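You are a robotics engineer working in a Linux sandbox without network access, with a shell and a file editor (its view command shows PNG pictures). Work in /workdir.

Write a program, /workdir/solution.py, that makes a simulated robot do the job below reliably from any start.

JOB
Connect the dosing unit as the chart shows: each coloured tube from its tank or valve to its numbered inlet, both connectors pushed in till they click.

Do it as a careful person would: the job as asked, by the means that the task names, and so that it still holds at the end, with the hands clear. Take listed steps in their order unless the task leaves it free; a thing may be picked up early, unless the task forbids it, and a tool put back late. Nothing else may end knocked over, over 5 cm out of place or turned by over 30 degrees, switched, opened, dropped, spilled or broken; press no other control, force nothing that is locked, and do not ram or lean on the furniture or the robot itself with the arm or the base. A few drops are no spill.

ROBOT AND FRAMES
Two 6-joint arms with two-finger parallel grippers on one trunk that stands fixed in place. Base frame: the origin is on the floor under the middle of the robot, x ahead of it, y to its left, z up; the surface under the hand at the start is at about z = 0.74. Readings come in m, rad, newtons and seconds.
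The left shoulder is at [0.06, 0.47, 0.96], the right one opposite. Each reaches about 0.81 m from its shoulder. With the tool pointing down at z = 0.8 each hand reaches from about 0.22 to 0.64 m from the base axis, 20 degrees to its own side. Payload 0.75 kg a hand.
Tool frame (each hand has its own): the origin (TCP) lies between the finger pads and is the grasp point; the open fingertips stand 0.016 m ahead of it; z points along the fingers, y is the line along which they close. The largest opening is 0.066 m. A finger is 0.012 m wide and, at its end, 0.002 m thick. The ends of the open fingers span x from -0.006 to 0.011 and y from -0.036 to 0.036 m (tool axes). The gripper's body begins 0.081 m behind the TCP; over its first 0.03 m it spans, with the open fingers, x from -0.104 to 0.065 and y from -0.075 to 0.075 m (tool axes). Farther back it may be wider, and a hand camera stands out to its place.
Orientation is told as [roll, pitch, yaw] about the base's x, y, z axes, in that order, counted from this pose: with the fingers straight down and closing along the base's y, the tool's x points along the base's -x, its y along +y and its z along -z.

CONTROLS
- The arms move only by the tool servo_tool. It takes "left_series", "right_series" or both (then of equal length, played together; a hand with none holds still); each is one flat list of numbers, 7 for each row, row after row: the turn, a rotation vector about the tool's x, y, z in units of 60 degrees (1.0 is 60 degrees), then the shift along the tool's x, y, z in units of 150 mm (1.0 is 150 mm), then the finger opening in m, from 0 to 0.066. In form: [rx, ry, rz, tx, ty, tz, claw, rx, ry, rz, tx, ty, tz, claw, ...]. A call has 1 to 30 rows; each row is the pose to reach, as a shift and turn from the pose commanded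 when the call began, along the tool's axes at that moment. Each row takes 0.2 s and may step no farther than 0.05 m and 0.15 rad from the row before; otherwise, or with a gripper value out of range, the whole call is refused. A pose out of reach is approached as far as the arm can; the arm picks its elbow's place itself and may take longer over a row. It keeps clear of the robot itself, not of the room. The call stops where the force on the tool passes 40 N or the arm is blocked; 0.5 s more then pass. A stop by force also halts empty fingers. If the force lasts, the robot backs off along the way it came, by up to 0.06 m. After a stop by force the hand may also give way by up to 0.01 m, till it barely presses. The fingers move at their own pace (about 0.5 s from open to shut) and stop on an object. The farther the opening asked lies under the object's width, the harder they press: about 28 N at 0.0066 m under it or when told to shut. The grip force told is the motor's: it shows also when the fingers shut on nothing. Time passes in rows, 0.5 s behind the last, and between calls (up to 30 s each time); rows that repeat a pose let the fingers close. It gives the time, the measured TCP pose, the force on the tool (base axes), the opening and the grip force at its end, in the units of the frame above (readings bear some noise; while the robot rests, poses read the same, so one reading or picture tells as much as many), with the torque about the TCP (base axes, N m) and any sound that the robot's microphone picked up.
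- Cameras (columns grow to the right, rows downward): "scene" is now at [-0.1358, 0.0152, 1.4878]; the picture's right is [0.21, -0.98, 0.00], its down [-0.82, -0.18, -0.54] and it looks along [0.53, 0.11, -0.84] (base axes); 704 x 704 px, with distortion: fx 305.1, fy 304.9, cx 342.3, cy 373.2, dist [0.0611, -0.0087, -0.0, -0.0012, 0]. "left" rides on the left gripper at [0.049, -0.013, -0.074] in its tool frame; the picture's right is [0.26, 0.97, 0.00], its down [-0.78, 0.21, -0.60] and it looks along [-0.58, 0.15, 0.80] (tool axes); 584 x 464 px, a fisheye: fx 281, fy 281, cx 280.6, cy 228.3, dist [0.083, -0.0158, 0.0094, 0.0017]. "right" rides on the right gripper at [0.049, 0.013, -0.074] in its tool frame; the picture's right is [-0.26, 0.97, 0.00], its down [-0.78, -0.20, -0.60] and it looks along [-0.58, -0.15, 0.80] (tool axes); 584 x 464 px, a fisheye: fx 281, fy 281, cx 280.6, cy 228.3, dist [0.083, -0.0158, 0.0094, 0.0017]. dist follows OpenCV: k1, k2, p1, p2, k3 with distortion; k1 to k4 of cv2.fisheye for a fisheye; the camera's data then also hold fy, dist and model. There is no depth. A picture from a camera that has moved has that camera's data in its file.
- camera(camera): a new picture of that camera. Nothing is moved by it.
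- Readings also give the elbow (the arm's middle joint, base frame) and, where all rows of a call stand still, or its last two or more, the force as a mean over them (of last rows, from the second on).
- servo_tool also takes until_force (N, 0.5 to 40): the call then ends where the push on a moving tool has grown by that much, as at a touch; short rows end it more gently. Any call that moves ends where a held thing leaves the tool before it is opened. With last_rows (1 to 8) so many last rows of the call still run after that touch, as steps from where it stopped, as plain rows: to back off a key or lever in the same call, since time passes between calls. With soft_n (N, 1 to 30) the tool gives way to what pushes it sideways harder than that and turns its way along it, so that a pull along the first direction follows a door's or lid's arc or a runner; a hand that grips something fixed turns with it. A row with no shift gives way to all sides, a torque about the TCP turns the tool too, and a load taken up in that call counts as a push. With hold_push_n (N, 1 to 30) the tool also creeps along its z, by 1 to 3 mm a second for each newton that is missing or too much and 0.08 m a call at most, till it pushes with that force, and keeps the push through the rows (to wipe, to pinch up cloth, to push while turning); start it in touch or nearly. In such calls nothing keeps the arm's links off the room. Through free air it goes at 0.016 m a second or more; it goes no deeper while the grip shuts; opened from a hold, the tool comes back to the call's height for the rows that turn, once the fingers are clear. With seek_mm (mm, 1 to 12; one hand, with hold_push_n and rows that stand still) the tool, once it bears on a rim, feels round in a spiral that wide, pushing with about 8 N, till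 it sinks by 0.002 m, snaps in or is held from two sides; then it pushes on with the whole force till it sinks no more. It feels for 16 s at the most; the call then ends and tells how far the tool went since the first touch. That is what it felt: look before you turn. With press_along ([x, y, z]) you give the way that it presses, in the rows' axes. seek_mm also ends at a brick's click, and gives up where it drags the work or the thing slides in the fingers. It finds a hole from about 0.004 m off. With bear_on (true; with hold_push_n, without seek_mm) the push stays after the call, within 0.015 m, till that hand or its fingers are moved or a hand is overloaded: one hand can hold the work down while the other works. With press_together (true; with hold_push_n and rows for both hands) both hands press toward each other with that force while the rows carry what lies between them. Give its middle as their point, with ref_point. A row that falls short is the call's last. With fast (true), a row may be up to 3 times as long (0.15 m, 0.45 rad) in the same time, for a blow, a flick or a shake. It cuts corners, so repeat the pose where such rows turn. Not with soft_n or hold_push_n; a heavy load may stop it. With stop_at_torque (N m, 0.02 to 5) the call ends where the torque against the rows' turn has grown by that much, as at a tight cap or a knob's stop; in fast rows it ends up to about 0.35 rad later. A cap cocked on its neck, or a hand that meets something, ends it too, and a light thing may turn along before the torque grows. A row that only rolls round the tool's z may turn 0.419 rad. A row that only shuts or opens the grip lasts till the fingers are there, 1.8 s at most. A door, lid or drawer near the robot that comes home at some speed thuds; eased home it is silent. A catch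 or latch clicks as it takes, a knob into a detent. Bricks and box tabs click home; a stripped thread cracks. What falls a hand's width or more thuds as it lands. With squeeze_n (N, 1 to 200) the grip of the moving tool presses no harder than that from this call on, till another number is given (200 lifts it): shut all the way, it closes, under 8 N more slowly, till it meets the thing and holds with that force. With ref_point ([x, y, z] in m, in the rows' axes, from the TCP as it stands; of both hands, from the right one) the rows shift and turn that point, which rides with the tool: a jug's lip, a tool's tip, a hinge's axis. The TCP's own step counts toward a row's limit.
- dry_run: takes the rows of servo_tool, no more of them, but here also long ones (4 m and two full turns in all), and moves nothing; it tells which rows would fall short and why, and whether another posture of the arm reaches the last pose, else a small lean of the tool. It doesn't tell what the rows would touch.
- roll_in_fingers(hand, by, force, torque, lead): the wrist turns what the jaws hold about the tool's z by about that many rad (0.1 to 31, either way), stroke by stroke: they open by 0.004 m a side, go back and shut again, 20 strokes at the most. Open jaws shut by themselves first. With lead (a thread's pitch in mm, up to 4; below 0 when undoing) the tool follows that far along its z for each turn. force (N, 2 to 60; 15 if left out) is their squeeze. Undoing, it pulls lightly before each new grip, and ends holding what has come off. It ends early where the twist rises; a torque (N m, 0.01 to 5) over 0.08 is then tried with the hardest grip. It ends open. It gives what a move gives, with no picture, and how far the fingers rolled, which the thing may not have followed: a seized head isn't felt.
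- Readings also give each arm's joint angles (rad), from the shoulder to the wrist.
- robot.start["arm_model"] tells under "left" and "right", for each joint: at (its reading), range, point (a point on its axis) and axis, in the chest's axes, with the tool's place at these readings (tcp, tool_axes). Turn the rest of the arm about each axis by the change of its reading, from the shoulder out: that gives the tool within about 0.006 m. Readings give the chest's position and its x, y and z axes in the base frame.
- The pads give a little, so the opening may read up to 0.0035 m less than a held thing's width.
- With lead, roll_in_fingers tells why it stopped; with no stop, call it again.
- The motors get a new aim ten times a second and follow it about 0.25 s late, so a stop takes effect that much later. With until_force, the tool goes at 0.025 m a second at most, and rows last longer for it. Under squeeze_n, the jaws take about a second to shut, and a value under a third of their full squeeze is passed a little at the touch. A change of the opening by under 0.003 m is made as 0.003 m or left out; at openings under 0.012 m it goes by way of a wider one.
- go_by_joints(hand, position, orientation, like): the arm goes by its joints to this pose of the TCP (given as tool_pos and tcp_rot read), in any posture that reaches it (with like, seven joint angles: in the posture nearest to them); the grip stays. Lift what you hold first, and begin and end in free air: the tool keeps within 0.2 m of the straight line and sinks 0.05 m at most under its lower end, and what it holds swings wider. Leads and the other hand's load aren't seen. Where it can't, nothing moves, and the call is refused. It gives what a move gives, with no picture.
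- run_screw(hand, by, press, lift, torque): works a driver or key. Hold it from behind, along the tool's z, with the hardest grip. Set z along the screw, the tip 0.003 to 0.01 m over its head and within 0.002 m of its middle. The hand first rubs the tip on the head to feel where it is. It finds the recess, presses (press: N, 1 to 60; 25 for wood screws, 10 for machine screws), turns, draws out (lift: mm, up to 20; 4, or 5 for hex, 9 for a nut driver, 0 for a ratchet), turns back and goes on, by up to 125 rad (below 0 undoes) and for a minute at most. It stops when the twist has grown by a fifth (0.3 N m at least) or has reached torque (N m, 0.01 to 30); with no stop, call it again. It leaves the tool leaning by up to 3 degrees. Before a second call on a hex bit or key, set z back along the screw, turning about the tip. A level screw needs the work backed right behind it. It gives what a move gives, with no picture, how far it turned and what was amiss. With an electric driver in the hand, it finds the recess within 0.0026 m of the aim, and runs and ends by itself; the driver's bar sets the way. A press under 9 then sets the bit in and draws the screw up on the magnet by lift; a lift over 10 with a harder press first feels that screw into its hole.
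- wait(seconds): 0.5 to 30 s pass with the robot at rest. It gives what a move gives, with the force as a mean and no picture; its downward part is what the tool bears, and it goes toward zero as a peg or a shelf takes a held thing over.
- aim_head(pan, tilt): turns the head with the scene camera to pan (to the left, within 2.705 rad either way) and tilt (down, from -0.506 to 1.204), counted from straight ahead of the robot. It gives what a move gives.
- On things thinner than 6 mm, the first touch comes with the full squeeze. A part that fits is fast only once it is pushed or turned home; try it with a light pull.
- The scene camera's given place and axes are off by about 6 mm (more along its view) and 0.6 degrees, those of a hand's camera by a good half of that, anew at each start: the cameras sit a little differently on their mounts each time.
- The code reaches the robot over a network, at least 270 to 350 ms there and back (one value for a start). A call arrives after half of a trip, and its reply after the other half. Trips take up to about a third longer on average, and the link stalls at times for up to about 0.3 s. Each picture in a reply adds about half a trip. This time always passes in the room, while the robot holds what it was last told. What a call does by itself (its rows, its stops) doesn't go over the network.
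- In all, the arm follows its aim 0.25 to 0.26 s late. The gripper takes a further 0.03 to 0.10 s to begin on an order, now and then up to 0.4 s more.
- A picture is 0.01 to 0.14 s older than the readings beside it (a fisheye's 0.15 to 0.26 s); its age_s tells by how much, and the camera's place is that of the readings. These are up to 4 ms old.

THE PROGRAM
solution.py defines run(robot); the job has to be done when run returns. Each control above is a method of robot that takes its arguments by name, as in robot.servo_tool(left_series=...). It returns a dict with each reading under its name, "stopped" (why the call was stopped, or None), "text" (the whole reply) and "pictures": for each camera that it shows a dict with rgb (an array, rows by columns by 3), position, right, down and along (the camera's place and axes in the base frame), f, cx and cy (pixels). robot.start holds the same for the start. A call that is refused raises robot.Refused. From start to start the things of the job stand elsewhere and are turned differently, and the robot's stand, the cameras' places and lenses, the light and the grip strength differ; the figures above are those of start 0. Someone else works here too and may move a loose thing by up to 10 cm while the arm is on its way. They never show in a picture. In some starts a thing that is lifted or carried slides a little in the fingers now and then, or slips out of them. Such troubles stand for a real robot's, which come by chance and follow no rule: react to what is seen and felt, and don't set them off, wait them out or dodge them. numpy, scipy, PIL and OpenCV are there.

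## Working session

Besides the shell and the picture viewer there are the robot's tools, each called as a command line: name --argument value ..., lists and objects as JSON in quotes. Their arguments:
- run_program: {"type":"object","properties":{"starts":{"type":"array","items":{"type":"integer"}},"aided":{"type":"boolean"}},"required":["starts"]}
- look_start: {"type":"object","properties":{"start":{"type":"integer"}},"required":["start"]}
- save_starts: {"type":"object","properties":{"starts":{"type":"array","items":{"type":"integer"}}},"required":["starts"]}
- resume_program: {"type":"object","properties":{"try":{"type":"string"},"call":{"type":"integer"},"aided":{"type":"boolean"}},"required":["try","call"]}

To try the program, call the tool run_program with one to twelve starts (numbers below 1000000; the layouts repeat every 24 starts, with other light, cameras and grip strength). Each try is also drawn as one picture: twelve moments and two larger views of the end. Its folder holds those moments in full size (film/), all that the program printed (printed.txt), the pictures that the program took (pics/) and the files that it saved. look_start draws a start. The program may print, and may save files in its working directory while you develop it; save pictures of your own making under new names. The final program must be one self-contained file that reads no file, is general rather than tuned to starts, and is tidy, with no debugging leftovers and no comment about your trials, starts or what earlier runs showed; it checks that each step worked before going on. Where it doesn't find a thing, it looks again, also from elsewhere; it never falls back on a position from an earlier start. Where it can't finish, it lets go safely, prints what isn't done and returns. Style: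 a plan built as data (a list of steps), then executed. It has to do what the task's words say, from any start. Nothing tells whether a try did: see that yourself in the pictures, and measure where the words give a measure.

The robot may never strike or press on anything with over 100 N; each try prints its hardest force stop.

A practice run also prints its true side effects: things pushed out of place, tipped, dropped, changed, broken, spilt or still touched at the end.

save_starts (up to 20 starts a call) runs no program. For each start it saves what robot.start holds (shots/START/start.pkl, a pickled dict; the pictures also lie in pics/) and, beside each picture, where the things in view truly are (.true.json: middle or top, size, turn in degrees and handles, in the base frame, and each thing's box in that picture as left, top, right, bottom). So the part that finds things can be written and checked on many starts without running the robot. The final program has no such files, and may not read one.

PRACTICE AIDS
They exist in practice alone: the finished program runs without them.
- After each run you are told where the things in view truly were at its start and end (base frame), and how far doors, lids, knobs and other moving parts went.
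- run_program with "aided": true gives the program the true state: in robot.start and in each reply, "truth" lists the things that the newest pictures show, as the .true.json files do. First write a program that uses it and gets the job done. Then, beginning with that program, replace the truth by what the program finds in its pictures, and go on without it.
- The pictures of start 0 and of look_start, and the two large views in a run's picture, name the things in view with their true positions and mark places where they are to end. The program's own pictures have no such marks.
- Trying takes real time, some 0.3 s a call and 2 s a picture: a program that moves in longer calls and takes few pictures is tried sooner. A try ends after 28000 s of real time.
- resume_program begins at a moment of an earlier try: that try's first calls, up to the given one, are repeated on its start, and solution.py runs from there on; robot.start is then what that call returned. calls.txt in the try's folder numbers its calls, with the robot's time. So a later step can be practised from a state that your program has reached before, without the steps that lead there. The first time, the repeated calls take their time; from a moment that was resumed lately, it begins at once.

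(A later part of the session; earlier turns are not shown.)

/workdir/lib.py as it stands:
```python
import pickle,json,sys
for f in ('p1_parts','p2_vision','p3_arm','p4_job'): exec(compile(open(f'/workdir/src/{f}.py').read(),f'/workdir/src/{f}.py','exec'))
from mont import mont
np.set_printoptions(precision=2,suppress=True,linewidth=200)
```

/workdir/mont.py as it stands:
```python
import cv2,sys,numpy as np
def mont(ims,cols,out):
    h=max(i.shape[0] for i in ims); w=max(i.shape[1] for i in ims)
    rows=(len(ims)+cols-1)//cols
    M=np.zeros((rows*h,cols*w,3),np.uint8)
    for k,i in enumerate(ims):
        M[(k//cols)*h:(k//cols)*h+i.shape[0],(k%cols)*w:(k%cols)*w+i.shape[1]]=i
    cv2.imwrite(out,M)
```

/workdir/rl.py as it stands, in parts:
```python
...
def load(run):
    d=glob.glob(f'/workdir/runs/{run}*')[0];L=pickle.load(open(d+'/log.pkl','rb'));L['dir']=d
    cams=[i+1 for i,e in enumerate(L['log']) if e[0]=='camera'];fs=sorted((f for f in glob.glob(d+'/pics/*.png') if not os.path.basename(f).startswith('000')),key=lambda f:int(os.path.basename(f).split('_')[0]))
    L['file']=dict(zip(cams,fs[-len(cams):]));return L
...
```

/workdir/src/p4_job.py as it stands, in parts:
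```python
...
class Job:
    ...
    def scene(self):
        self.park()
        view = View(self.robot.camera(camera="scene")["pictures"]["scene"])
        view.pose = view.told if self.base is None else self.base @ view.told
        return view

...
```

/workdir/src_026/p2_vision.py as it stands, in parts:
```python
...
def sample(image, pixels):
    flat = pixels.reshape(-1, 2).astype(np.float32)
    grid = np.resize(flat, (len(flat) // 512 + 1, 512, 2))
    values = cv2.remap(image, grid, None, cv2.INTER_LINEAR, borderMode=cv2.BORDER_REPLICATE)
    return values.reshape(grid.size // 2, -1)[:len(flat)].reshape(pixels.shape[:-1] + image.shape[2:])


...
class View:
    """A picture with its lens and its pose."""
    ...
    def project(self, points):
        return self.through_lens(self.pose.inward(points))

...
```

run_program --starts '[100,101,102,103,104,105,106,107,108,109,110,111]' --aided false

```text
start 100: the program ran to its end; ended at 613 s after 415 calls; force stops 0; side effects: none; picture: runs/026_start100/film.png
truly, at the start (base frame, m): green tube middle [0.326, -0.393, 0.743]; green connector middle [0.414, -0.293, 0.748], turned -57.0 degrees; green connector middle [0.453, -0.353, 0.748], turned -57.0 degrees; pink tube middle [0.305, 0.075, 0.743]; pink connector middle [0.438, 0.082, 0.748], turned -103.0 degrees; pink connector middle [0.422, 0.011, 0.748], turned -103.0 degrees; blue tube middle [0.313, 0.251, 0.743]; blue connector middle [0.446, 0.261, 0.748], turned -102.0 degrees; blue connector middle [0.431, 0.19, 0.748], turned -102.0 degrees; yellow tube middle [0.312, -0.151, 0.745]; yellow connector middle [0.445, -0.164, 0.748], turned -111.0 degrees; yellow connector middle [0.418, -0.231, 0.748],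 turned -112.0 degrees; purple tube middle [0.324, -0.08, 0.745]; purple connector middle [0.449, -0.045, 0.748], turned -90.0 degrees; purple connector middle [0.454, -0.115, 0.749], turned -90.0 degrees; cup peg middle [0.416, -0.531, 0.792], turned -90.0 degrees
truly, at the end (base frame, m): green tube middle [0.394, -0.241, 0.764]; green connector middle [0.513, -0.137, 0.786], turned -90.0 degrees; green connector middle [0.513, -0.347, 0.786], turned -90.0 degrees; pink tube middle [0.4, 0.032, 0.765]; pink connector middle [0.513, 0.155, 0.786], turned -90.0 degrees; pink connector middle [0.513, -0.095, 0.786], turned -90.0 degrees; blue tube middle [0.4, 0.113, 0.763]; blue connector middle [0.513, 0.235, 0.786], turned -90.0 degrees; blue connector middle [0.513, -0.011, 0.786], turned -91.0 degrees; yellow tube middle [0.394, -0.158, 0.763]; yellow connector middle [0.513, -0.053, 0.786], turned -90.0 degrees; yellow connector middle [0.513, -0.26, 0.786], turned -91.0 degrees; purple tube middle [0.4, -0.054, 0.764]; purple connector middle [0.513, 0.068, 0.786], turned -90.0 degrees; purple connector middle [0.513, -0.179, 0.786], turned -90.0 degrees; push cap middle [0.306, 0.43, 0.758], turned -90.0 degrees
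All tubes are connected as the chart shows.

start 101: the program ran to its end; ended at 628 s after 412 calls; force stops 0; side effects: none; picture: runs/026_start101/film.png
truly, at the start (base frame, m): green tube middle [0.331, -0.235, 0.745]; green connector middle [0.464, -0.243, 0.748], turned -104.0 degrees; green connector middle [0.448, -0.265, 0.748], turned -88.0 degrees; pink tube middle [0.325, 0.191, 0.743]; pink connector middle [0.458, 0.207, 0.748], turned -100.0 degrees; pink connector middle [0.445, 0.136, 0.748], turned -98.0 degrees; blue tube middle [0.281, 0.205, 0.745]; blue connector middle [0.323, 0.318, 0.748], turned -41.0 degrees; blue connector middle [0.379, 0.305, 0.749], turned -32.0 degrees; yellow tube middle [0.337, -0.156, 0.743]; yellow connector middle [0.444, -0.076, 0.748], turned -69.0 degrees; yellow connector middle [0.468, -0.142, 0.748], turned -69.0 degrees; purple tube middle [0.334, -0.016, 0.743]; purple connector middle [0.452, 0.046, 0.748], turned -78.0 degrees; purple connector middle [0.467, -0.025, 0.748], turned -78.0 degrees; cup peg middle [0.416, -0.431, 0.792], turned -90.0 degrees
truly, at the end (base frame, m): green tube middle [0.394, -0.142, 0.764]; green connector middle [0.513, -0.037, 0.786], turned -90.0 degrees; green connector middle [0.513, -0.247, 0.786], turned -90.0 degrees; pink tube middle [0.4, 0.13, 0.762]; pink connector middle [0.513, 0.255, 0.786], turned -89.0 degrees; pink connector middle [0.513, 0.005, 0.786], turned -91.0 degrees; blue tube middle [0.399, 0.212, 0.764]; blue connector middle [0.513, 0.335, 0.786], turned -90.0 degrees; blue connector middle [0.513, 0.089, 0.786], turned -90.0 degrees; yellow tube middle [0.394, -0.058, 0.764]; yellow connector middle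 [0.513, 0.046, 0.786], turned -89.0 degrees; yellow connector middle [0.513, -0.16, 0.786], turned -90.0 degrees; purple tube middle [0.4, 0.045, 0.762]; purple connector middle [0.513, 0.168, 0.786], turned -90.0 degrees; purple connector middle [0.513, -0.079, 0.786], turned -90.0 degrees; cup peg middle [0.416, -0.431, 0.792], turned -90.0 degrees
All tubes are connected as the chart shows.

start 102: the program ran to its end; ended at 656 s after 454 calls; force stops 1, the hardest at 53 N; side effects: none; picture: runs/026_start102/film.png
truly, at the start (base frame, m): green tube middle [0.275, -0.238, 0.743]; green connector middle [0.4, -0.192, 0.748], turned -85.0 degrees; green connector middle [0.406, -0.264, 0.748], turned -85.0 degrees; pink tube middle [0.327, 0.226, 0.743]; pink connector middle [0.458, 0.203, 0.748], turned -116.0 degrees; pink connector middle [0.427, 0.138, 0.748], turned -116.0 degrees; blue tube middle [0.301, 0.386, 0.743]; blue connector middle [0.425, 0.338, 0.748], turned -127.0 degrees; blue connector middle [0.382, 0.28, 0.748], turned -127.0 degrees; yellow tube middle [0.31, -0.113, 0.743]; yellow connector middle [0.44, -0.084, 0.748], turned -93.0 degrees; yellow connector middle [0.436, -0.156, 0.748], turned -93.0 degrees; purple tube middle [0.321, 0.072, 0.743]; purple connector middle [0.453, 0.085, 0.748], turned -100.0 degrees; purple connector middle [0.44, 0.014, 0.748], turned -100.0 degrees; cup peg middle [0.416, -0.431, 0.792], turned -90.0 degrees
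truly, at the end (base frame, m): green tube middle [0.399, -0.125, 0.761]; green connector middle [0.513, -0.037, 0.786], turned -90.0 degrees; green connector middle [0.513, -0.247, 0.786], turned -91.0 degrees; pink tube middle [0.404, 0.113, 0.764]; pink connector middle [0.513, 0.255, 0.786], turned -90.0 degrees; pink connector middle [0.513, 0.005, 0.786], turned -90.0 degrees; blue tube middle [0.399, 0.212, 0.764]; blue connector middle [0.513, 0.335, 0.786], turned -89.0 degrees; blue connector middle [0.513, 0.089, 0.786], turned -90.0 degrees; yellow tube middle [0.397, -0.074, 0.766]; yellow connector middle [0.513, 0.047, 0.786], turned -90.0 degrees; yellow connector middle [0.513, -0.16, 0.786], turned -90.0 degrees; purple tube middle [0.401, 0.056, 0.763]; purple connector middle [0.513, 0.168, 0.786], turned -90.0 degrees; purple connector middle [0.513, -0.079, 0.786], turned -90.0 degrees; cup peg middle [0.416, -0.431, 0.792], turned -90.0 degrees
Setback: the left arm stopped in row 7 (left hand): the force on the tool passed its limit at 53 N (the readings are from after the stop).
All tubes are connected as the chart shows.

start 103: the program ran to its end; ended at 641 s after 416 calls; force stops 0; side effects: none; picture: runs/026_start103/film.png
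truly, at the start (base frame, m): green tube middle [0.276, -0.192, 0.744]; green connector middle [0.407, -0.19, 0.749], turned -107.0 degrees; green connector middle [0.392, -0.268, 0.748], turned -109.0 degrees; pink tube middle [0.276, 0.202, 0.743]; pink connector middle [0.408, 0.18, 0.748], turned -115.0 degrees; pink connector middle [0.377, 0.115, 0.748], turned -115.0 degrees; blue tube middle [0.322, 0.312, 0.743]; blue connector middle [0.453, 0.337, 0.748], turned -95.0 degrees; blue connector middle [0.446, 0.265, 0.748], turned -95.0 degrees; yellow tube middle [0.33, -0.124, 0.745]; yellow connector middle [0.458, -0.084, 0.748], turned -89.0 degrees; yellow connector middle [0.458, -0.159, 0.748], turned -89.0 degrees; purple tube middle [0.279, -0.006, 0.743]; purple connector middle [0.403, 0.041, 0.748], turned -85.0 degrees; purple connector middle [0.41, -0.031, 0.748], turned -85.0 degrees; return spring middle [0.386, 0.51, 0.751], turned -90.0 degrees
truly, at the end (base frame, m): green tube middle [0.394, -0.142, 0.763]; green connector middle [0.513, -0.037, 0.786], turned -90.0 degrees; green connector middle [0.513, -0.247, 0.786], turned -90.0 degrees; pink tube middle [0.4, 0.13, 0.763]; pink connector middle [0.513, 0.255, 0.786], turned -90.0 degrees; pink connector middle [0.512, 0.005, 0.786], turned -90.0 degrees; blue tube middle [0.399, 0.213, 0.763]; blue connector middle [0.512, 0.335, 0.786], turned -90.0 degrees; blue connector middle [0.513, 0.089, 0.786], turned -91.0 degrees; yellow tube middle [0.393, -0.055, 0.767]; yellow connector middle [0.513, 0.047, 0.786], turned -89.0 degrees; yellow connector middle [0.513, -0.16, 0.786], turned -90.0 degrees; purple tube middle [0.4, 0.044, 0.763]; purple connector middle [0.513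, 0.168, 0.786], turned -90.0 degrees; purple connector middle [0.513, -0.079, 0.786], turned -90.0 degrees; cup peg middle [0.416, -0.431, 0.792], turned -90.0 degrees
All tubes are connected as the chart shows.

start 104: the program ran to its end; ended at 764 s after 483 calls; force stops 0; side effects: none; picture: runs/026_start104/film.png
truly, at the start (base frame, m): green tube middle [0.295, -0.16, 0.743]; green connector middle [0.425, -0.131, 0.748], turned -93.0 degrees; green connector middle [0.421, -0.203, 0.748], turned -93.0 degrees; pink tube middle [0.324, 0.179, 0.743]; pink connector middle [0.45, 0.222, 0.748], turned -86.0 degrees; pink connector middle [0.455, 0.15, 0.748], turned -86.0 degrees; blue tube middle [0.307, 0.363, 0.743]; blue connector middle [0.43, 0.415, 0.748], turned -82.0 degrees; blue connector middle [0.439, 0.344, 0.748], turned -82.0 degrees; yellow tube middle [0.325, 0.035, 0.745]; yellow connector middle [0.452, 0.077, 0.748], turned -87.0 degrees; yellow connector middle [0.455, 0.006, 0.748], turned -87.0 degrees; purple tube middle [0.313, 0.073, 0.743]; purple connector middle [0.44, 0.115, 0.748], turned -87.0 degrees; purple connector middle [0.443, 0.043, 0.748], turned -89.0 degrees; cup peg middle [0.416, -0.381, 0.792], turned -90.0 degrees
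truly, at the end (base frame, m): green tube middle [0.394, -0.093, 0.763]; green connector middle [0.513, 0.012, 0.786], turned -88.0 degrees; green connector middle [0.513, -0.197, 0.786], turned -90.0 degrees; pink tube middle [0.402, 0.178, 0.76]; pink connector middle [0.512, 0.305, 0.786], turned -89.0 degrees; pink connector middle [0.513, 0.055, 0.786], turned -91.0 degrees; blue tube middle [0.399, 0.262, 0.764]; blue connector middle [0.513, 0.385, 0.786], turned -90.0 degrees; blue connector middle [0.513, 0.139, 0.786], turned -90.0 degrees; yellow tube middle [0.403, 0.023, 0.763]; yellow connector middle [0.513, 0.097, 0.786], turned -90.0 degrees; yellow connector middle [0.513, -0.11, 0.786], turned -90.0 degrees; purple tube middle [0.403, 0.079, 0.762]; purple connector middle [0.513, 0.218, 0.786], turned -89.0 degrees; purple connector middle [0.512, -0.029, 0.786], turned -89.0 degrees; cup peg middle [0.416, -0.381, 0.792], turned -90.0 degrees
Setback: the left arm stopped in row 6 (left hand): the held thing left the tool.
Setback: the yellow connector does not show in the fingers.
Setback: the yellow connector does not show in the fingers.
All tubes are connected as the chart shows.

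start 105: the program ran to its end; ended at 742 s after 462 calls; force stops 0; side effects: none; picture: runs/026_start105/film.png
truly, at the start (base frame, m): green tube middle [0.288, -0.256, 0.743]; green connector middle [0.42, -0.232, 0.748], turned -94.0 degrees; green connector middle [0.412, -0.304, 0.748], turned -96.0 degrees; pink tube middle [0.33, 0.125, 0.743]; pink connector middle [0.445, 0.192, 0.748], turned -76.0 degrees; pink connector middle [0.463, 0.122, 0.748], turned -76.0 degrees; blue tube middle [0.327, 0.344, 0.743]; blue connector middle [0.459, 0.322, 0.748], turned -116.0 degrees; blue connector middle [0.428, 0.257, 0.748], turned -116.0 degrees; yellow tube middle [0.348, -0.168, 0.745]; yellow connector middle [0.471, -0.126, 0.748], turned -87.0 degrees; yellow connector middle [0.481, -0.194, 0.748], turned -89.0 degrees; purple tube middle [0.302, 0.013, 0.746]; purple connector middle [0.417, 0.048, 0.75], turned 116.0 degrees; purple connector middle [0.417, -0.023, 0.748], turned 65.0 degrees; cup peg middle [0.416, -0.431, 0.792], turned -90.0 degrees
truly, at the end (base frame, m): green tube middle [0.394, -0.141, 0.763]; green connector middle [0.513, -0.037, 0.786], turned -90.0 degrees; green connector middle [0.513, -0.247, 0.786], turned -91.0 degrees; pink tube middle [0.401, 0.13, 0.761]; pink connector middle [0.513, 0.255, 0.786], turned -90.0 degrees; pink connector middle [0.513, 0.005, 0.786], turned -90.0 degrees; blue tube middle [0.4, 0.212, 0.764]; blue connector middle [0.513, 0.335, 0.786], turned -90.0 degrees; blue connector middle [0.513, 0.089, 0.786], turned -90.0 degrees; yellow tube middle [0.393, -0.059, 0.765]; yellow connector middle [0.513, 0.046, 0.786], turned -89.0 degrees;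 yellow connector middle [0.513, -0.16, 0.786], turned -90.0 degrees; purple tube middle [0.401, 0.049, 0.77]; purple connector middle [0.513, -0.079, 0.786], turned 90.0 degrees; purple connector middle [0.513, 0.168, 0.786], turned 90.0 degrees; cup peg middle [0.416, -0.431, 0.792], turned -90.0 degrees
All tubes are connected as the chart shows.

start 106: the program ran to its end; ended at 766 s after 482 calls; force stops 0; side effects: none; picture: runs/026_start106/film.png
truly, at the start (base frame, m): green tube middle [0.292, -0.332, 0.743]; green connector middle [0.423, -0.307, 0.748], turned -95.0 degrees; green connector middle [0.417, -0.378, 0.748], turned -95.0 degrees; pink tube middle [0.308, 0.055, 0.743]; pink connector middle [0.431, 0.106, 0.748], turned -83.0 degrees; pink connector middle [0.439, 0.034, 0.748], turned -83.0 degrees; blue tube middle [0.268, 0.159, 0.743]; blue connector middle [0.379, 0.232, 0.748], turned -73.0 degrees; blue connector middle [0.401, 0.163, 0.748], turned -73.0 degrees; yellow tube middle [0.274, -0.218, 0.743]; yellow connector middle [0.395, -0.182, 0.748], turned -90.0 degrees; yellow connector middle [0.409, -0.25, 0.748], turned -91.0 degrees; purple tube middle [0.294, -0.092, 0.743]; purple connector middle [0.413, -0.019, 0.748], turned -69.0 degrees; purple connector middle [0.419, -0.087, 0.748], turned -72.0 degrees; cup peg middle [0.416, -0.531, 0.792], turned -90.0 degrees
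truly, at the end (base frame, m): green tube middle [0.394, -0.243, 0.763]; green connector middle [0.513, -0.137, 0.786], turned -89.0 degrees; green connector middle [0.513, -0.347, 0.786], turned -90.0 degrees; pink tube middle [0.402, 0.031, 0.759]; pink connector middle [0.513, 0.155, 0.786], turned -89.0 degrees; pink connector middle [0.513, -0.095, 0.786], turned -90.0 degrees; blue tube middle [0.399, 0.112, 0.764]; blue connector middle [0.513, 0.235, 0.786], turned -90.0 degrees; blue connector middle [0.513, -0.01, 0.786], turned -91.0 degrees; yellow tube middle [0.395, -0.149, 0.762]; yellow connector middle [0.513, -0.053, 0.786], turned -90.0 degrees; yellow connector middle [0.513, -0.259, 0.786], turned -91.0 degrees; purple tube middle [0.4, -0.052, 0.763]; purple connector middle [0.513, 0.068, 0.786], turned -90.0 degrees; purple connector middle [0.513, -0.179, 0.786], turned -90.0 degrees; push cap middle [0.306, 0.43, 0.758], turned -90.0 degrees
Setback: the purple connector has shifted too far in the fingers.
Setback: the left arm stopped in row 7 (left hand): the held thing left the tool.
All tubes are connected as the chart shows.

start 107: the program ran to its end; ended at 649 s after 430 calls; force stops 0; side effects: none; picture: runs/026_start107/film.png
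truly, at the start (base frame, m): green tube middle [0.308, -0.174, 0.743]; green connector middle [0.441, -0.167, 0.748], turned -102.0 degrees; green connector middle [0.425, -0.237, 0.748], turned -102.0 degrees; pink tube middle [0.3, 0.25, 0.746]; pink connector middle [0.425, 0.244, 0.748], turned -111.0 degrees; pink connector middle [0.415, 0.17, 0.748], turned -110.0 degrees; blue tube middle [0.301, 0.359, 0.745]; blue connector middle [0.425, 0.416, 0.748], turned -79.0 degrees; blue connector middle [0.429, 0.348, 0.748], turned -80.0 degrees; yellow tube middle [0.275, -0.015, 0.743]; yellow connector middle [0.407, -0.006, 0.748], turned -102.0 degrees; yellow connector middle [0.393, -0.076, 0.748], turned -102.0 degrees; purple tube middle [0.332, 0.122, 0.743]; purple connector middle [0.464, 0.114, 0.748], turned -109.0 degrees; purple connector middle [0.441, 0.046, 0.748], turned -109.0 degrees; cup peg middle [0.416, -0.381, 0.792], turned -90.0 degrees
truly, at the end (base frame, m): green tube middle [0.394, -0.094, 0.764]; green connector middle [0.513, 0.013, 0.786], turned -89.0 degrees; green connector middle [0.513, -0.197, 0.786], turned -90.0 degrees; pink tube middle [0.4, 0.182, 0.764]; pink connector middle [0.513, 0.305, 0.786], turned -90.0 degrees; pink connector middle [0.513, 0.055, 0.786], turned -91.0 degrees; blue tube middle [0.399, 0.263, 0.762]; blue connector middle [0.513, 0.385, 0.786], turned -90.0 degrees; blue connector middle [0.513, 0.139, 0.786], turned -91.0 degrees; yellow tube middle [0.394, -0.007, 0.763]; yellow connector middle [0.513, 0.097, 0.786], turned -90.0 degrees; yellow connector middle [0.513, -0.11, 0.786], turned -90.0 degrees; purple tube middle [0.399, 0.093, 0.764]; purple connector middle [0.513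, 0.218, 0.786], turned -90.0 degrees; purple connector middle [0.513, -0.029, 0.786], turned -91.0 degrees; cup peg middle [0.416, -0.381, 0.792], turned -90.0 degrees
All tubes are connected as the chart shows.

start 108: the program ran to its end; ended at 616 s after 416 calls; force stops 0; side effects: none; picture: runs/026_start108/film.png
truly, at the start (base frame, m): green tube middle [0.312, -0.307, 0.743]; green connector middle [0.43, -0.245, 0.748], turned -78.0 degrees; green connector middle [0.445, -0.315, 0.748], turned -78.0 degrees; pink tube middle [0.3, 0.145, 0.745]; pink connector middle [0.433, 0.183, 0.748], turned -90.0 degrees; pink connector middle [0.424, 0.109, 0.748], turned -89.0 degrees; blue tube middle [0.31, 0.317, 0.743]; blue connector middle [0.436, 0.36, 0.748], turned -87.0 degrees; blue connector middle [0.44, 0.288, 0.748], turned -87.0 degrees; yellow tube middle [0.323, -0.157, 0.743]; yellow connector middle [0.434, -0.084, 0.748], turned -72.0 degrees; yellow connector middle [0.456, -0.153, 0.748], turned -72.0 degrees; purple tube middle [0.283, 0.048, 0.745]; purple connector middle [0.406, 0.07, 0.749], turned -97.0 degrees; purple connector middle [0.415, 0.001, 0.748], turned -95.0 degrees; return spring middle [0.386, 0.51, 0.751], turned -90.0 degrees
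truly, at the end (base frame, m): green tube middle [0.394, -0.141, 0.764]; green connector middle [0.513, -0.037, 0.786], turned -90.0 degrees; green connector middle [0.513, -0.247, 0.786], turned -90.0 degrees; pink tube middle [0.4, 0.133, 0.766]; pink connector middle [0.513, 0.255, 0.786], turned -90.0 degrees; pink connector middle [0.513, 0.005, 0.786], turned -90.0 degrees; blue tube middle [0.402, 0.208, 0.761]; blue connector middle [0.513, 0.335, 0.786], turned -90.0 degrees; blue connector middle [0.512, 0.089, 0.786], turned -90.0 degrees; yellow tube middle [0.394, -0.054, 0.762]; yellow connector middle [0.513, 0.047, 0.786], turned -90.0 degrees; yellow connector middle [0.513, -0.16, 0.786], turned -90.0 degrees; purple tube middle [0.4, 0.046, 0.761]; purple connector middle [0.513, 0.168, 0.786], turned -89.0 degrees; purple connector middle [0.513, -0.079, 0.786], turned -91.0 degrees; cup peg middle [0.416, -0.431, 0.792], turned -90.0 degrees
Setback: the pink connector is not where it was seen.
All tubes are connected as the chart shows.

start 109: the program ran to its end; ended at 680 s after 439 calls; force stops 0; side effects: none; picture: runs/026_start109/film.png
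truly, at the start (base frame, m): green tube middle [0.349, -0.25, 0.743]; green connector middle [0.475, -0.209, 0.748], turned -88.0 degrees; green connector middle [0.478, -0.281, 0.748], turned -88.0 degrees; pink tube middle [0.343, 0.13, 0.747]; pink connector middle [0.458, 0.198, 0.748], turned -75.0 degrees; pink connector middle [0.475, 0.128, 0.749], turned -77.0 degrees; blue tube middle [0.332, 0.304, 0.743]; blue connector middle [0.459, 0.348, 0.748], turned -87.0 degrees; blue connector middle [0.463, 0.276, 0.748], turned -87.0 degrees; yellow tube middle [0.282, -0.103, 0.743]; yellow connector middle [0.413, -0.081, 0.748], turned -96.0 degrees; yellow connector middle [0.405, -0.153, 0.748], turned -96.0 degrees; purple tube middle [0.339, 0.102, 0.743]; purple connector middle [0.471, 0.079, 0.748], turned -116.0 degrees; purple connector middle [0.438, 0.014, 0.748], turned -115.0 degrees; cup peg middle [0.416, -0.431, 0.792], turned -90.0 degrees
truly, at the end (base frame, m): green tube middle [0.394, -0.147, 0.763]; green connector middle [0.513, -0.037, 0.786], turned -90.0 degrees; green connector middle [0.513, -0.247, 0.786], turned -90.0 degrees; pink tube middle [0.426, 0.13, 0.781]; pink connector middle [0.513, 0.255, 0.786], turned 90.0 degrees; pink connector middle [0.512, 0.006, 0.786], turned 88.0 degrees; blue tube middle [0.444, 0.157, 0.782]; blue connector middle [0.512, 0.334, 0.786], turned -89.0 degrees; blue connector middle [0.513, 0.089, 0.786], turned -91.0 degrees; yellow tube middle [0.409, -0.076, 0.777]; yellow connector middle [0.513, 0.047, 0.786], turned -90.0 degrees; yellow connector middle [0.512, -0.16, 0.786], turned -90.0 degrees; purple tube middle [0.4, 0.045, 0.763]; purple connector middle [0.513,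 0.168, 0.786], turned -90.0 degrees; purple connector middle [0.513, -0.079, 0.786], turned -91.0 degrees; cup peg middle [0.416, -0.431, 0.792], turned -90.0 degrees
Setback: the left arm stopped in row 12 (left hand): the held thing left the tool.
All tubes are connected as the chart shows.

start 110: the program ran to its end; ended at 674 s after 455 calls; force stops 0; side effects: none; picture: runs/026_start110/film.png
truly, at the start (base frame, m): green tube middle [0.308, -0.272, 0.743]; green connector middle [0.431, -0.221, 0.748], turned -83.0 degrees; green connector middle [0.439, -0.293, 0.748], turned -83.0 degrees; pink tube middle [0.333, 0.085, 0.743]; pink connector middle [0.416, 0.189, 0.748], turned -55.0 degrees; pink connector middle [0.458, 0.13, 0.748], turned -55.0 degrees; blue tube middle [0.276, 0.312, 0.743]; blue connector middle [0.407, 0.339, 0.748], turned -94.0 degrees; blue connector middle [0.402, 0.268, 0.748], turned -94.0 degrees; yellow tube middle [0.348, -0.104, 0.743]; yellow connector middle [0.48, -0.085, 0.748], turned -97.0 degrees; yellow connector middle [0.471, -0.156, 0.748], turned -97.0 degrees; purple tube middle [0.28, 0.045, 0.745]; purple connector middle [0.413, 0.054, 0.748], turned -100.0 degrees; purple connector middle [0.398, -0.015, 0.748], turned -102.0 degrees
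truly, at the end (base frame, m): green tube middle [0.394, -0.14, 0.763]; green connector middle [0.513, -0.037, 0.786], turned -90.0 degrees; green connector middle [0.513, -0.247, 0.786], turned -91.0 degrees; pink tube middle [0.401, 0.129, 0.761]; pink connector middle [0.513, 0.255, 0.786], turned -90.0 degrees; pink connector middle [0.513, 0.005, 0.785], turned -90.0 degrees; blue tube middle [0.399, 0.212, 0.763]; blue connector middle [0.513, 0.335, 0.786], turned -90.0 degrees; blue connector middle [0.513, 0.089, 0.786], turned -91.0 degrees; yellow tube middle [0.394, -0.058, 0.763]; yellow connector middle [0.513, 0.047, 0.786], turned -90.0 degrees; yellow connector middle [0.513, -0.16, 0.786], turned -90.0 degrees; purple tube middle [0.399, 0.043, 0.767]; purple connector middle [0.513, 0.168, 0.786], turned -90.0 degrees; purple connector middle [0.513, -0.079, 0.786], turned -90.0 degrees; cup peg middle [0.416, -0.431, 0.792], turned -90.0 degrees
All tubes are connected as the chart shows.

start 111: the program ran to its end; ended at 740 s after 483 calls; force stops 0; side effects: none; picture: runs/026_start111/film.png
truly, at the start (base frame, m): green tube middle [0.326, -0.356, 0.743]; green connector middle [0.453, -0.317, 0.748], turned -89.0 degrees; green connector middle [0.455, -0.389, 0.748], turned -89.0 degrees; pink tube middle [0.327, 0.025, 0.745]; pink connector middle [0.448, 0.074, 0.748], turned -81.0 degrees; pink connector middle [0.457, 0.021, 0.748], turned -75.0 degrees; blue tube middle [0.312, 0.121, 0.745]; blue connector middle [0.419, 0.214, 0.748], turned -61.0 degrees; blue connector middle [0.434, 0.143, 0.748], turned -62.0 degrees; yellow tube middle [0.307, -0.134, 0.745]; yellow connector middle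 [0.444, -0.153, 0.748], turned -112.0 degrees; yellow connector middle [0.406, -0.216, 0.748], turned -110.0 degrees; purple tube middle [0.314, -0.102, 0.745]; purple connector middle [0.413, -0.027, 0.748], turned -73.0 degrees; purple connector middle [0.452, -0.083, 0.749], turned -69.0 degrees; cup peg middle [0.416, -0.531, 0.792], turned -90.0 degrees
truly, at the end (base frame, m): green tube middle [0.394, -0.24, 0.763]; green connector middle [0.513, -0.137, 0.786], turned -90.0 degrees; green connector middle [0.513, -0.347, 0.786], turned -90.0 degrees; pink tube middle [0.409, 0.008, 0.762]; pink connector middle [0.513, 0.155, 0.786], turned -89.0 degrees; pink connector middle [0.513, -0.095, 0.786], turned -90.0 degrees; blue tube middle [0.399, 0.115, 0.764]; blue connector middle [0.513, 0.235, 0.786], turned -90.0 degrees; blue connector middle [0.513, -0.011, 0.786], turned -91.0 degrees; yellow tube middle [0.395, -0.153, 0.762]; yellow connector middle [0.513, -0.053, 0.786], turned -90.0 degrees; yellow connector middle [0.513, -0.26, 0.786], turned -90.0 degrees; purple tube middle [0.406, -0.038, 0.764]; purple connector middle [0.513, 0.068, 0.786], turned -90.0 degrees; purple connector middle [0.513, -0.179, 0.786], turned -91.0 degrees; push cap middle [0.306, 0.43, 0.758], turned -90.0 degrees
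Setback: the green connector has shifted too far in the fingers.
Setback: the green connector does not click into FLOOR CLEANER.
All tubes are connected as the chart shows.
```

View /workdir/runs/026_start109/film.png

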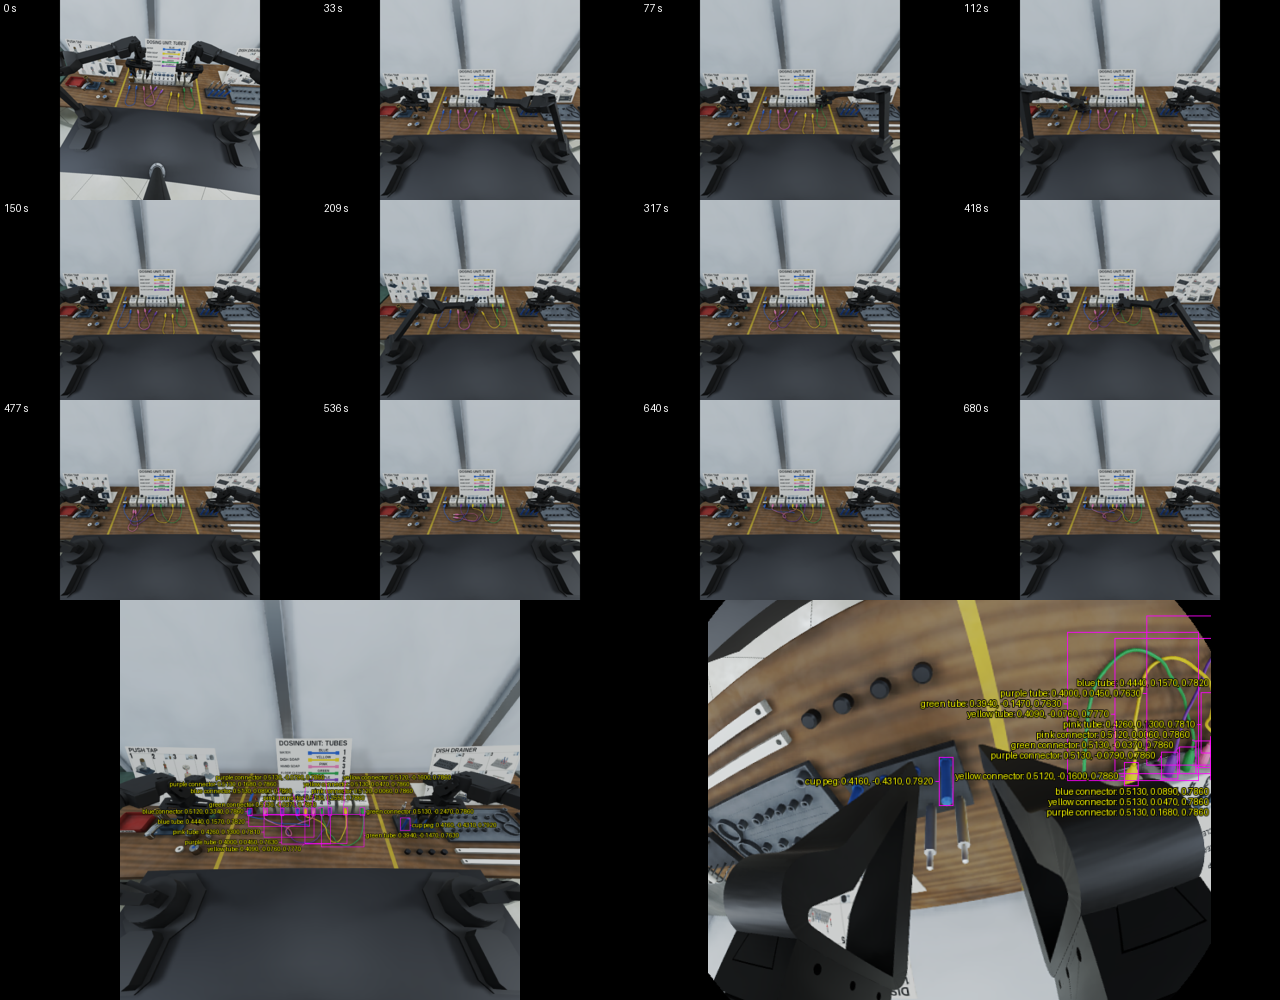

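```bash
cd /workdir; ls runs/026_start102 runs/026_start102/film; grep -n -i "stop\|limit" runs/026_start102/calls.txt | cut -c1-300; head -5 runs/026_start102/calls.txt | cut -c1-300; ls runs/026_start102/pics | wc -l
```

```text
runs/026_start102:
calls.txt
film
film.png
pics
printed.txt
solution.py

runs/026_start102/film:
00_0s.png
01_32s.png
02_67s.png
03_96s.png
04_142s.png
05_188s.png
06_283s.png
07_385s.png
08_478s.png
09_553s.png
10_618s.png
11_656s.png
1 1.3 s aim_head
2 4.3 s servo_tool
3 7.1 s servo_tool
4 7.4 s camera
5 11.9 s servo_tool
248
```

```bash
cd /workdir && cat > ends.py <<'E'
import sys,glob,os,cv2,numpy as np
from PIL import Image
ims=[]
for d in sorted(glob.glob('runs/%s_start*'%sys.argv[1])):
    f=sorted(glob.glob(d+'/film/*.png'))[-1];im=np.array(Image.open(f).convert('RGB'))
    c=im[335:455,195:475];c=cv2.resize(c,None,fx=2,fy=2,interpolation=cv2.INTER_CUBIC);c=(255*(c/255)**.8).astype(np.uint8)
    cv2.putText(c,d.split('start')[1],(5,20),0,.7,(255,0,0),2);ims.append(c)
ims+=[ims[0]*0]*(-len(ims)%3)
Image.fromarray(np.vstack([np.hstack(ims[i:i+3]) for i in range(0,len(ims),3)])).save('v/a.png')
E
python ends.py 026; ls runs/026_start102/pics | head -20; ls runs/026_start102/pics | grep scene; cat runs/026_start102/pics/$(ls runs/026_start102/pics | grep json | sed -n 20p) | head -c 600
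```

```text
000_left.json
000_left.png
000_right.json
000_right.png
000_scene.json
000_scene.png
005_scene.json
005_scene.png
007_left.json
007_left.png
010_left.json
010_left.png
012_left.json
012_left.png
014_left.json
014_left.png
017_left.json
017_left.png
021_right.json
021_right.png
000_scene.json
000_scene.png
005_scene.json
005_scene.png
033_scene.json
033_scene.png
075_scene.json
075_scene.png
118_scene.json
118_scene.png
154_scene.json
154_scene.png
209_scene.json
209_scene.png
225_scene.json
225_scene.png
259_scene.json
259_scene.png
299_scene.json
299_scene.png
334_scene.json
334_scene.png
367_scene.json
367_scene.png
380_scene.json
380_scene.png
435_scene.json
435_scene.png
469_scene.json
469_scene.png
496_scene.json
496_scene.png
{"position": [0.3824, -0.142, 0.853], "right": [0.2409, 0.9637, 0.115], "down": [0.5422, -0.232, 0.8076], "along": [0.805, -0.1323, -0.5783], "f": 281.0, "cx": 280.6, "cy": 228.3, "fy": 281.0, "dist": [0.083, -0.0158, 0.0094, 0.0017], "model": "fisheye", "age_s": 0.231}
```

View /workdir/v/a.png

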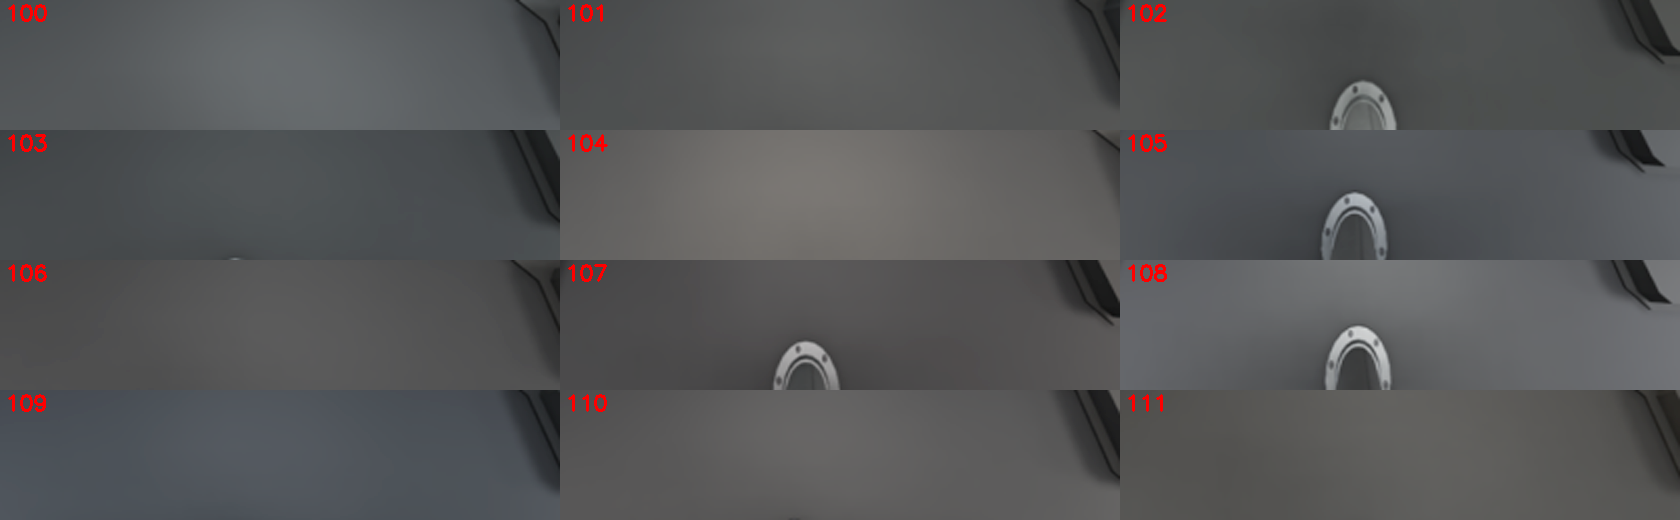

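```bash
cd /workdir && cat > ends.py <<'E'
import sys,glob,os,cv2,json,numpy as np
from PIL import Image
from lib import *
def rect(f,label):
    p=json.load(open(f[:-4]+'.json'));p['rgb']=np.array(Image.open(f).convert('RGB'));v=View(p)
    x,y=np.meshgrid(np.linspace(.62,.24,228),np.linspace(.47,-.43,540),indexing='ij')
    c=sample(v.rgb,v.project(np.stack([x,y,x*0+.748],-1)));c=(255*(c/np.percentile(c,98)).clip(0,1)**.9).astype(np.uint8)
    cv2.putText(c,label,(5,20),0,.7,(255,0,0),2);return c
if len(sys.argv)>2: ims=[rect(f'runs/{sys.argv[1]}/pics/{int(n):03d}_scene.png',n) for n in sys.argv[2:]]
else: ims=[rect(sorted(glob.glob(d+'/pics/*scene.png'))[-1],d.split('start')[1]) for d in sorted(glob.glob('runs/%s_start*'%sys.argv[1]))]
ims+=[ims[0]*0]*(-len(ims)%3)
Image.fromarray(np.vstack([np.hstack(ims[i:i+3]) for i in range(0,len(ims),3)])).save('v/a.png')
E
python ends.py 026
```

```text
(no output)
```

View /workdir/v/a.png

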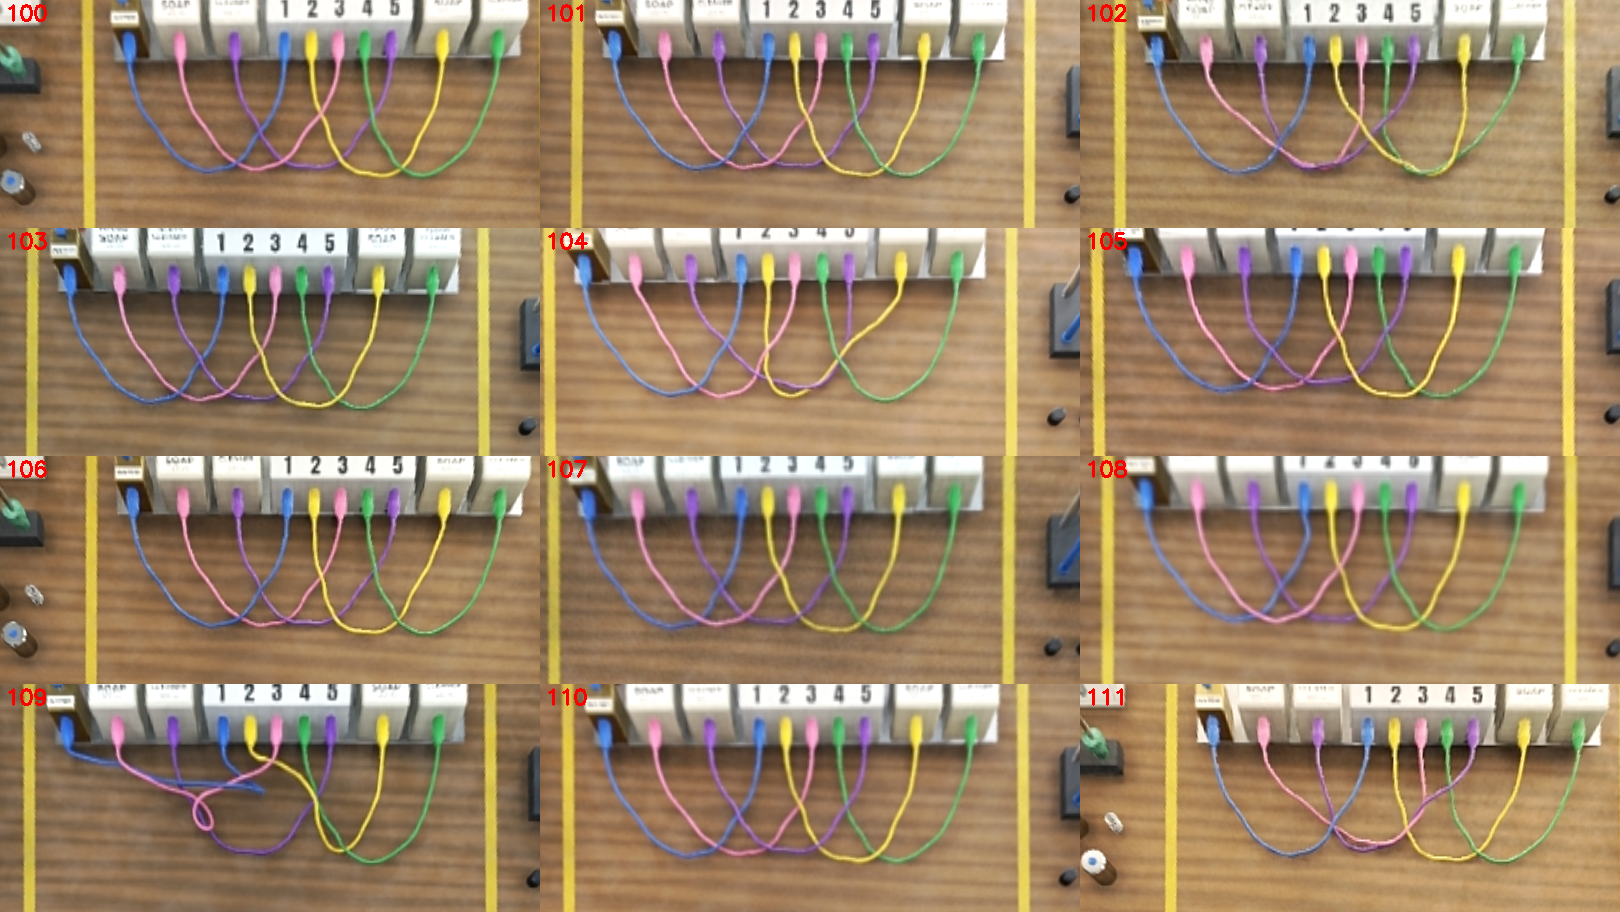

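```bash
cd /workdir && n=$(ls runs/026_start109/pics | grep scene.png | cut -c1-3 | tail -n +3 | tr '\n' ' '); echo $n; python ends.py 026_start109 $n; cp v/a.png v/b.png; python ends.py 026_start102 033 075 118 154 209 225 259 299 334 367 380 435
```

```text
034 077 120 157 199 239 255 290 325 345 385 421 456 483
```

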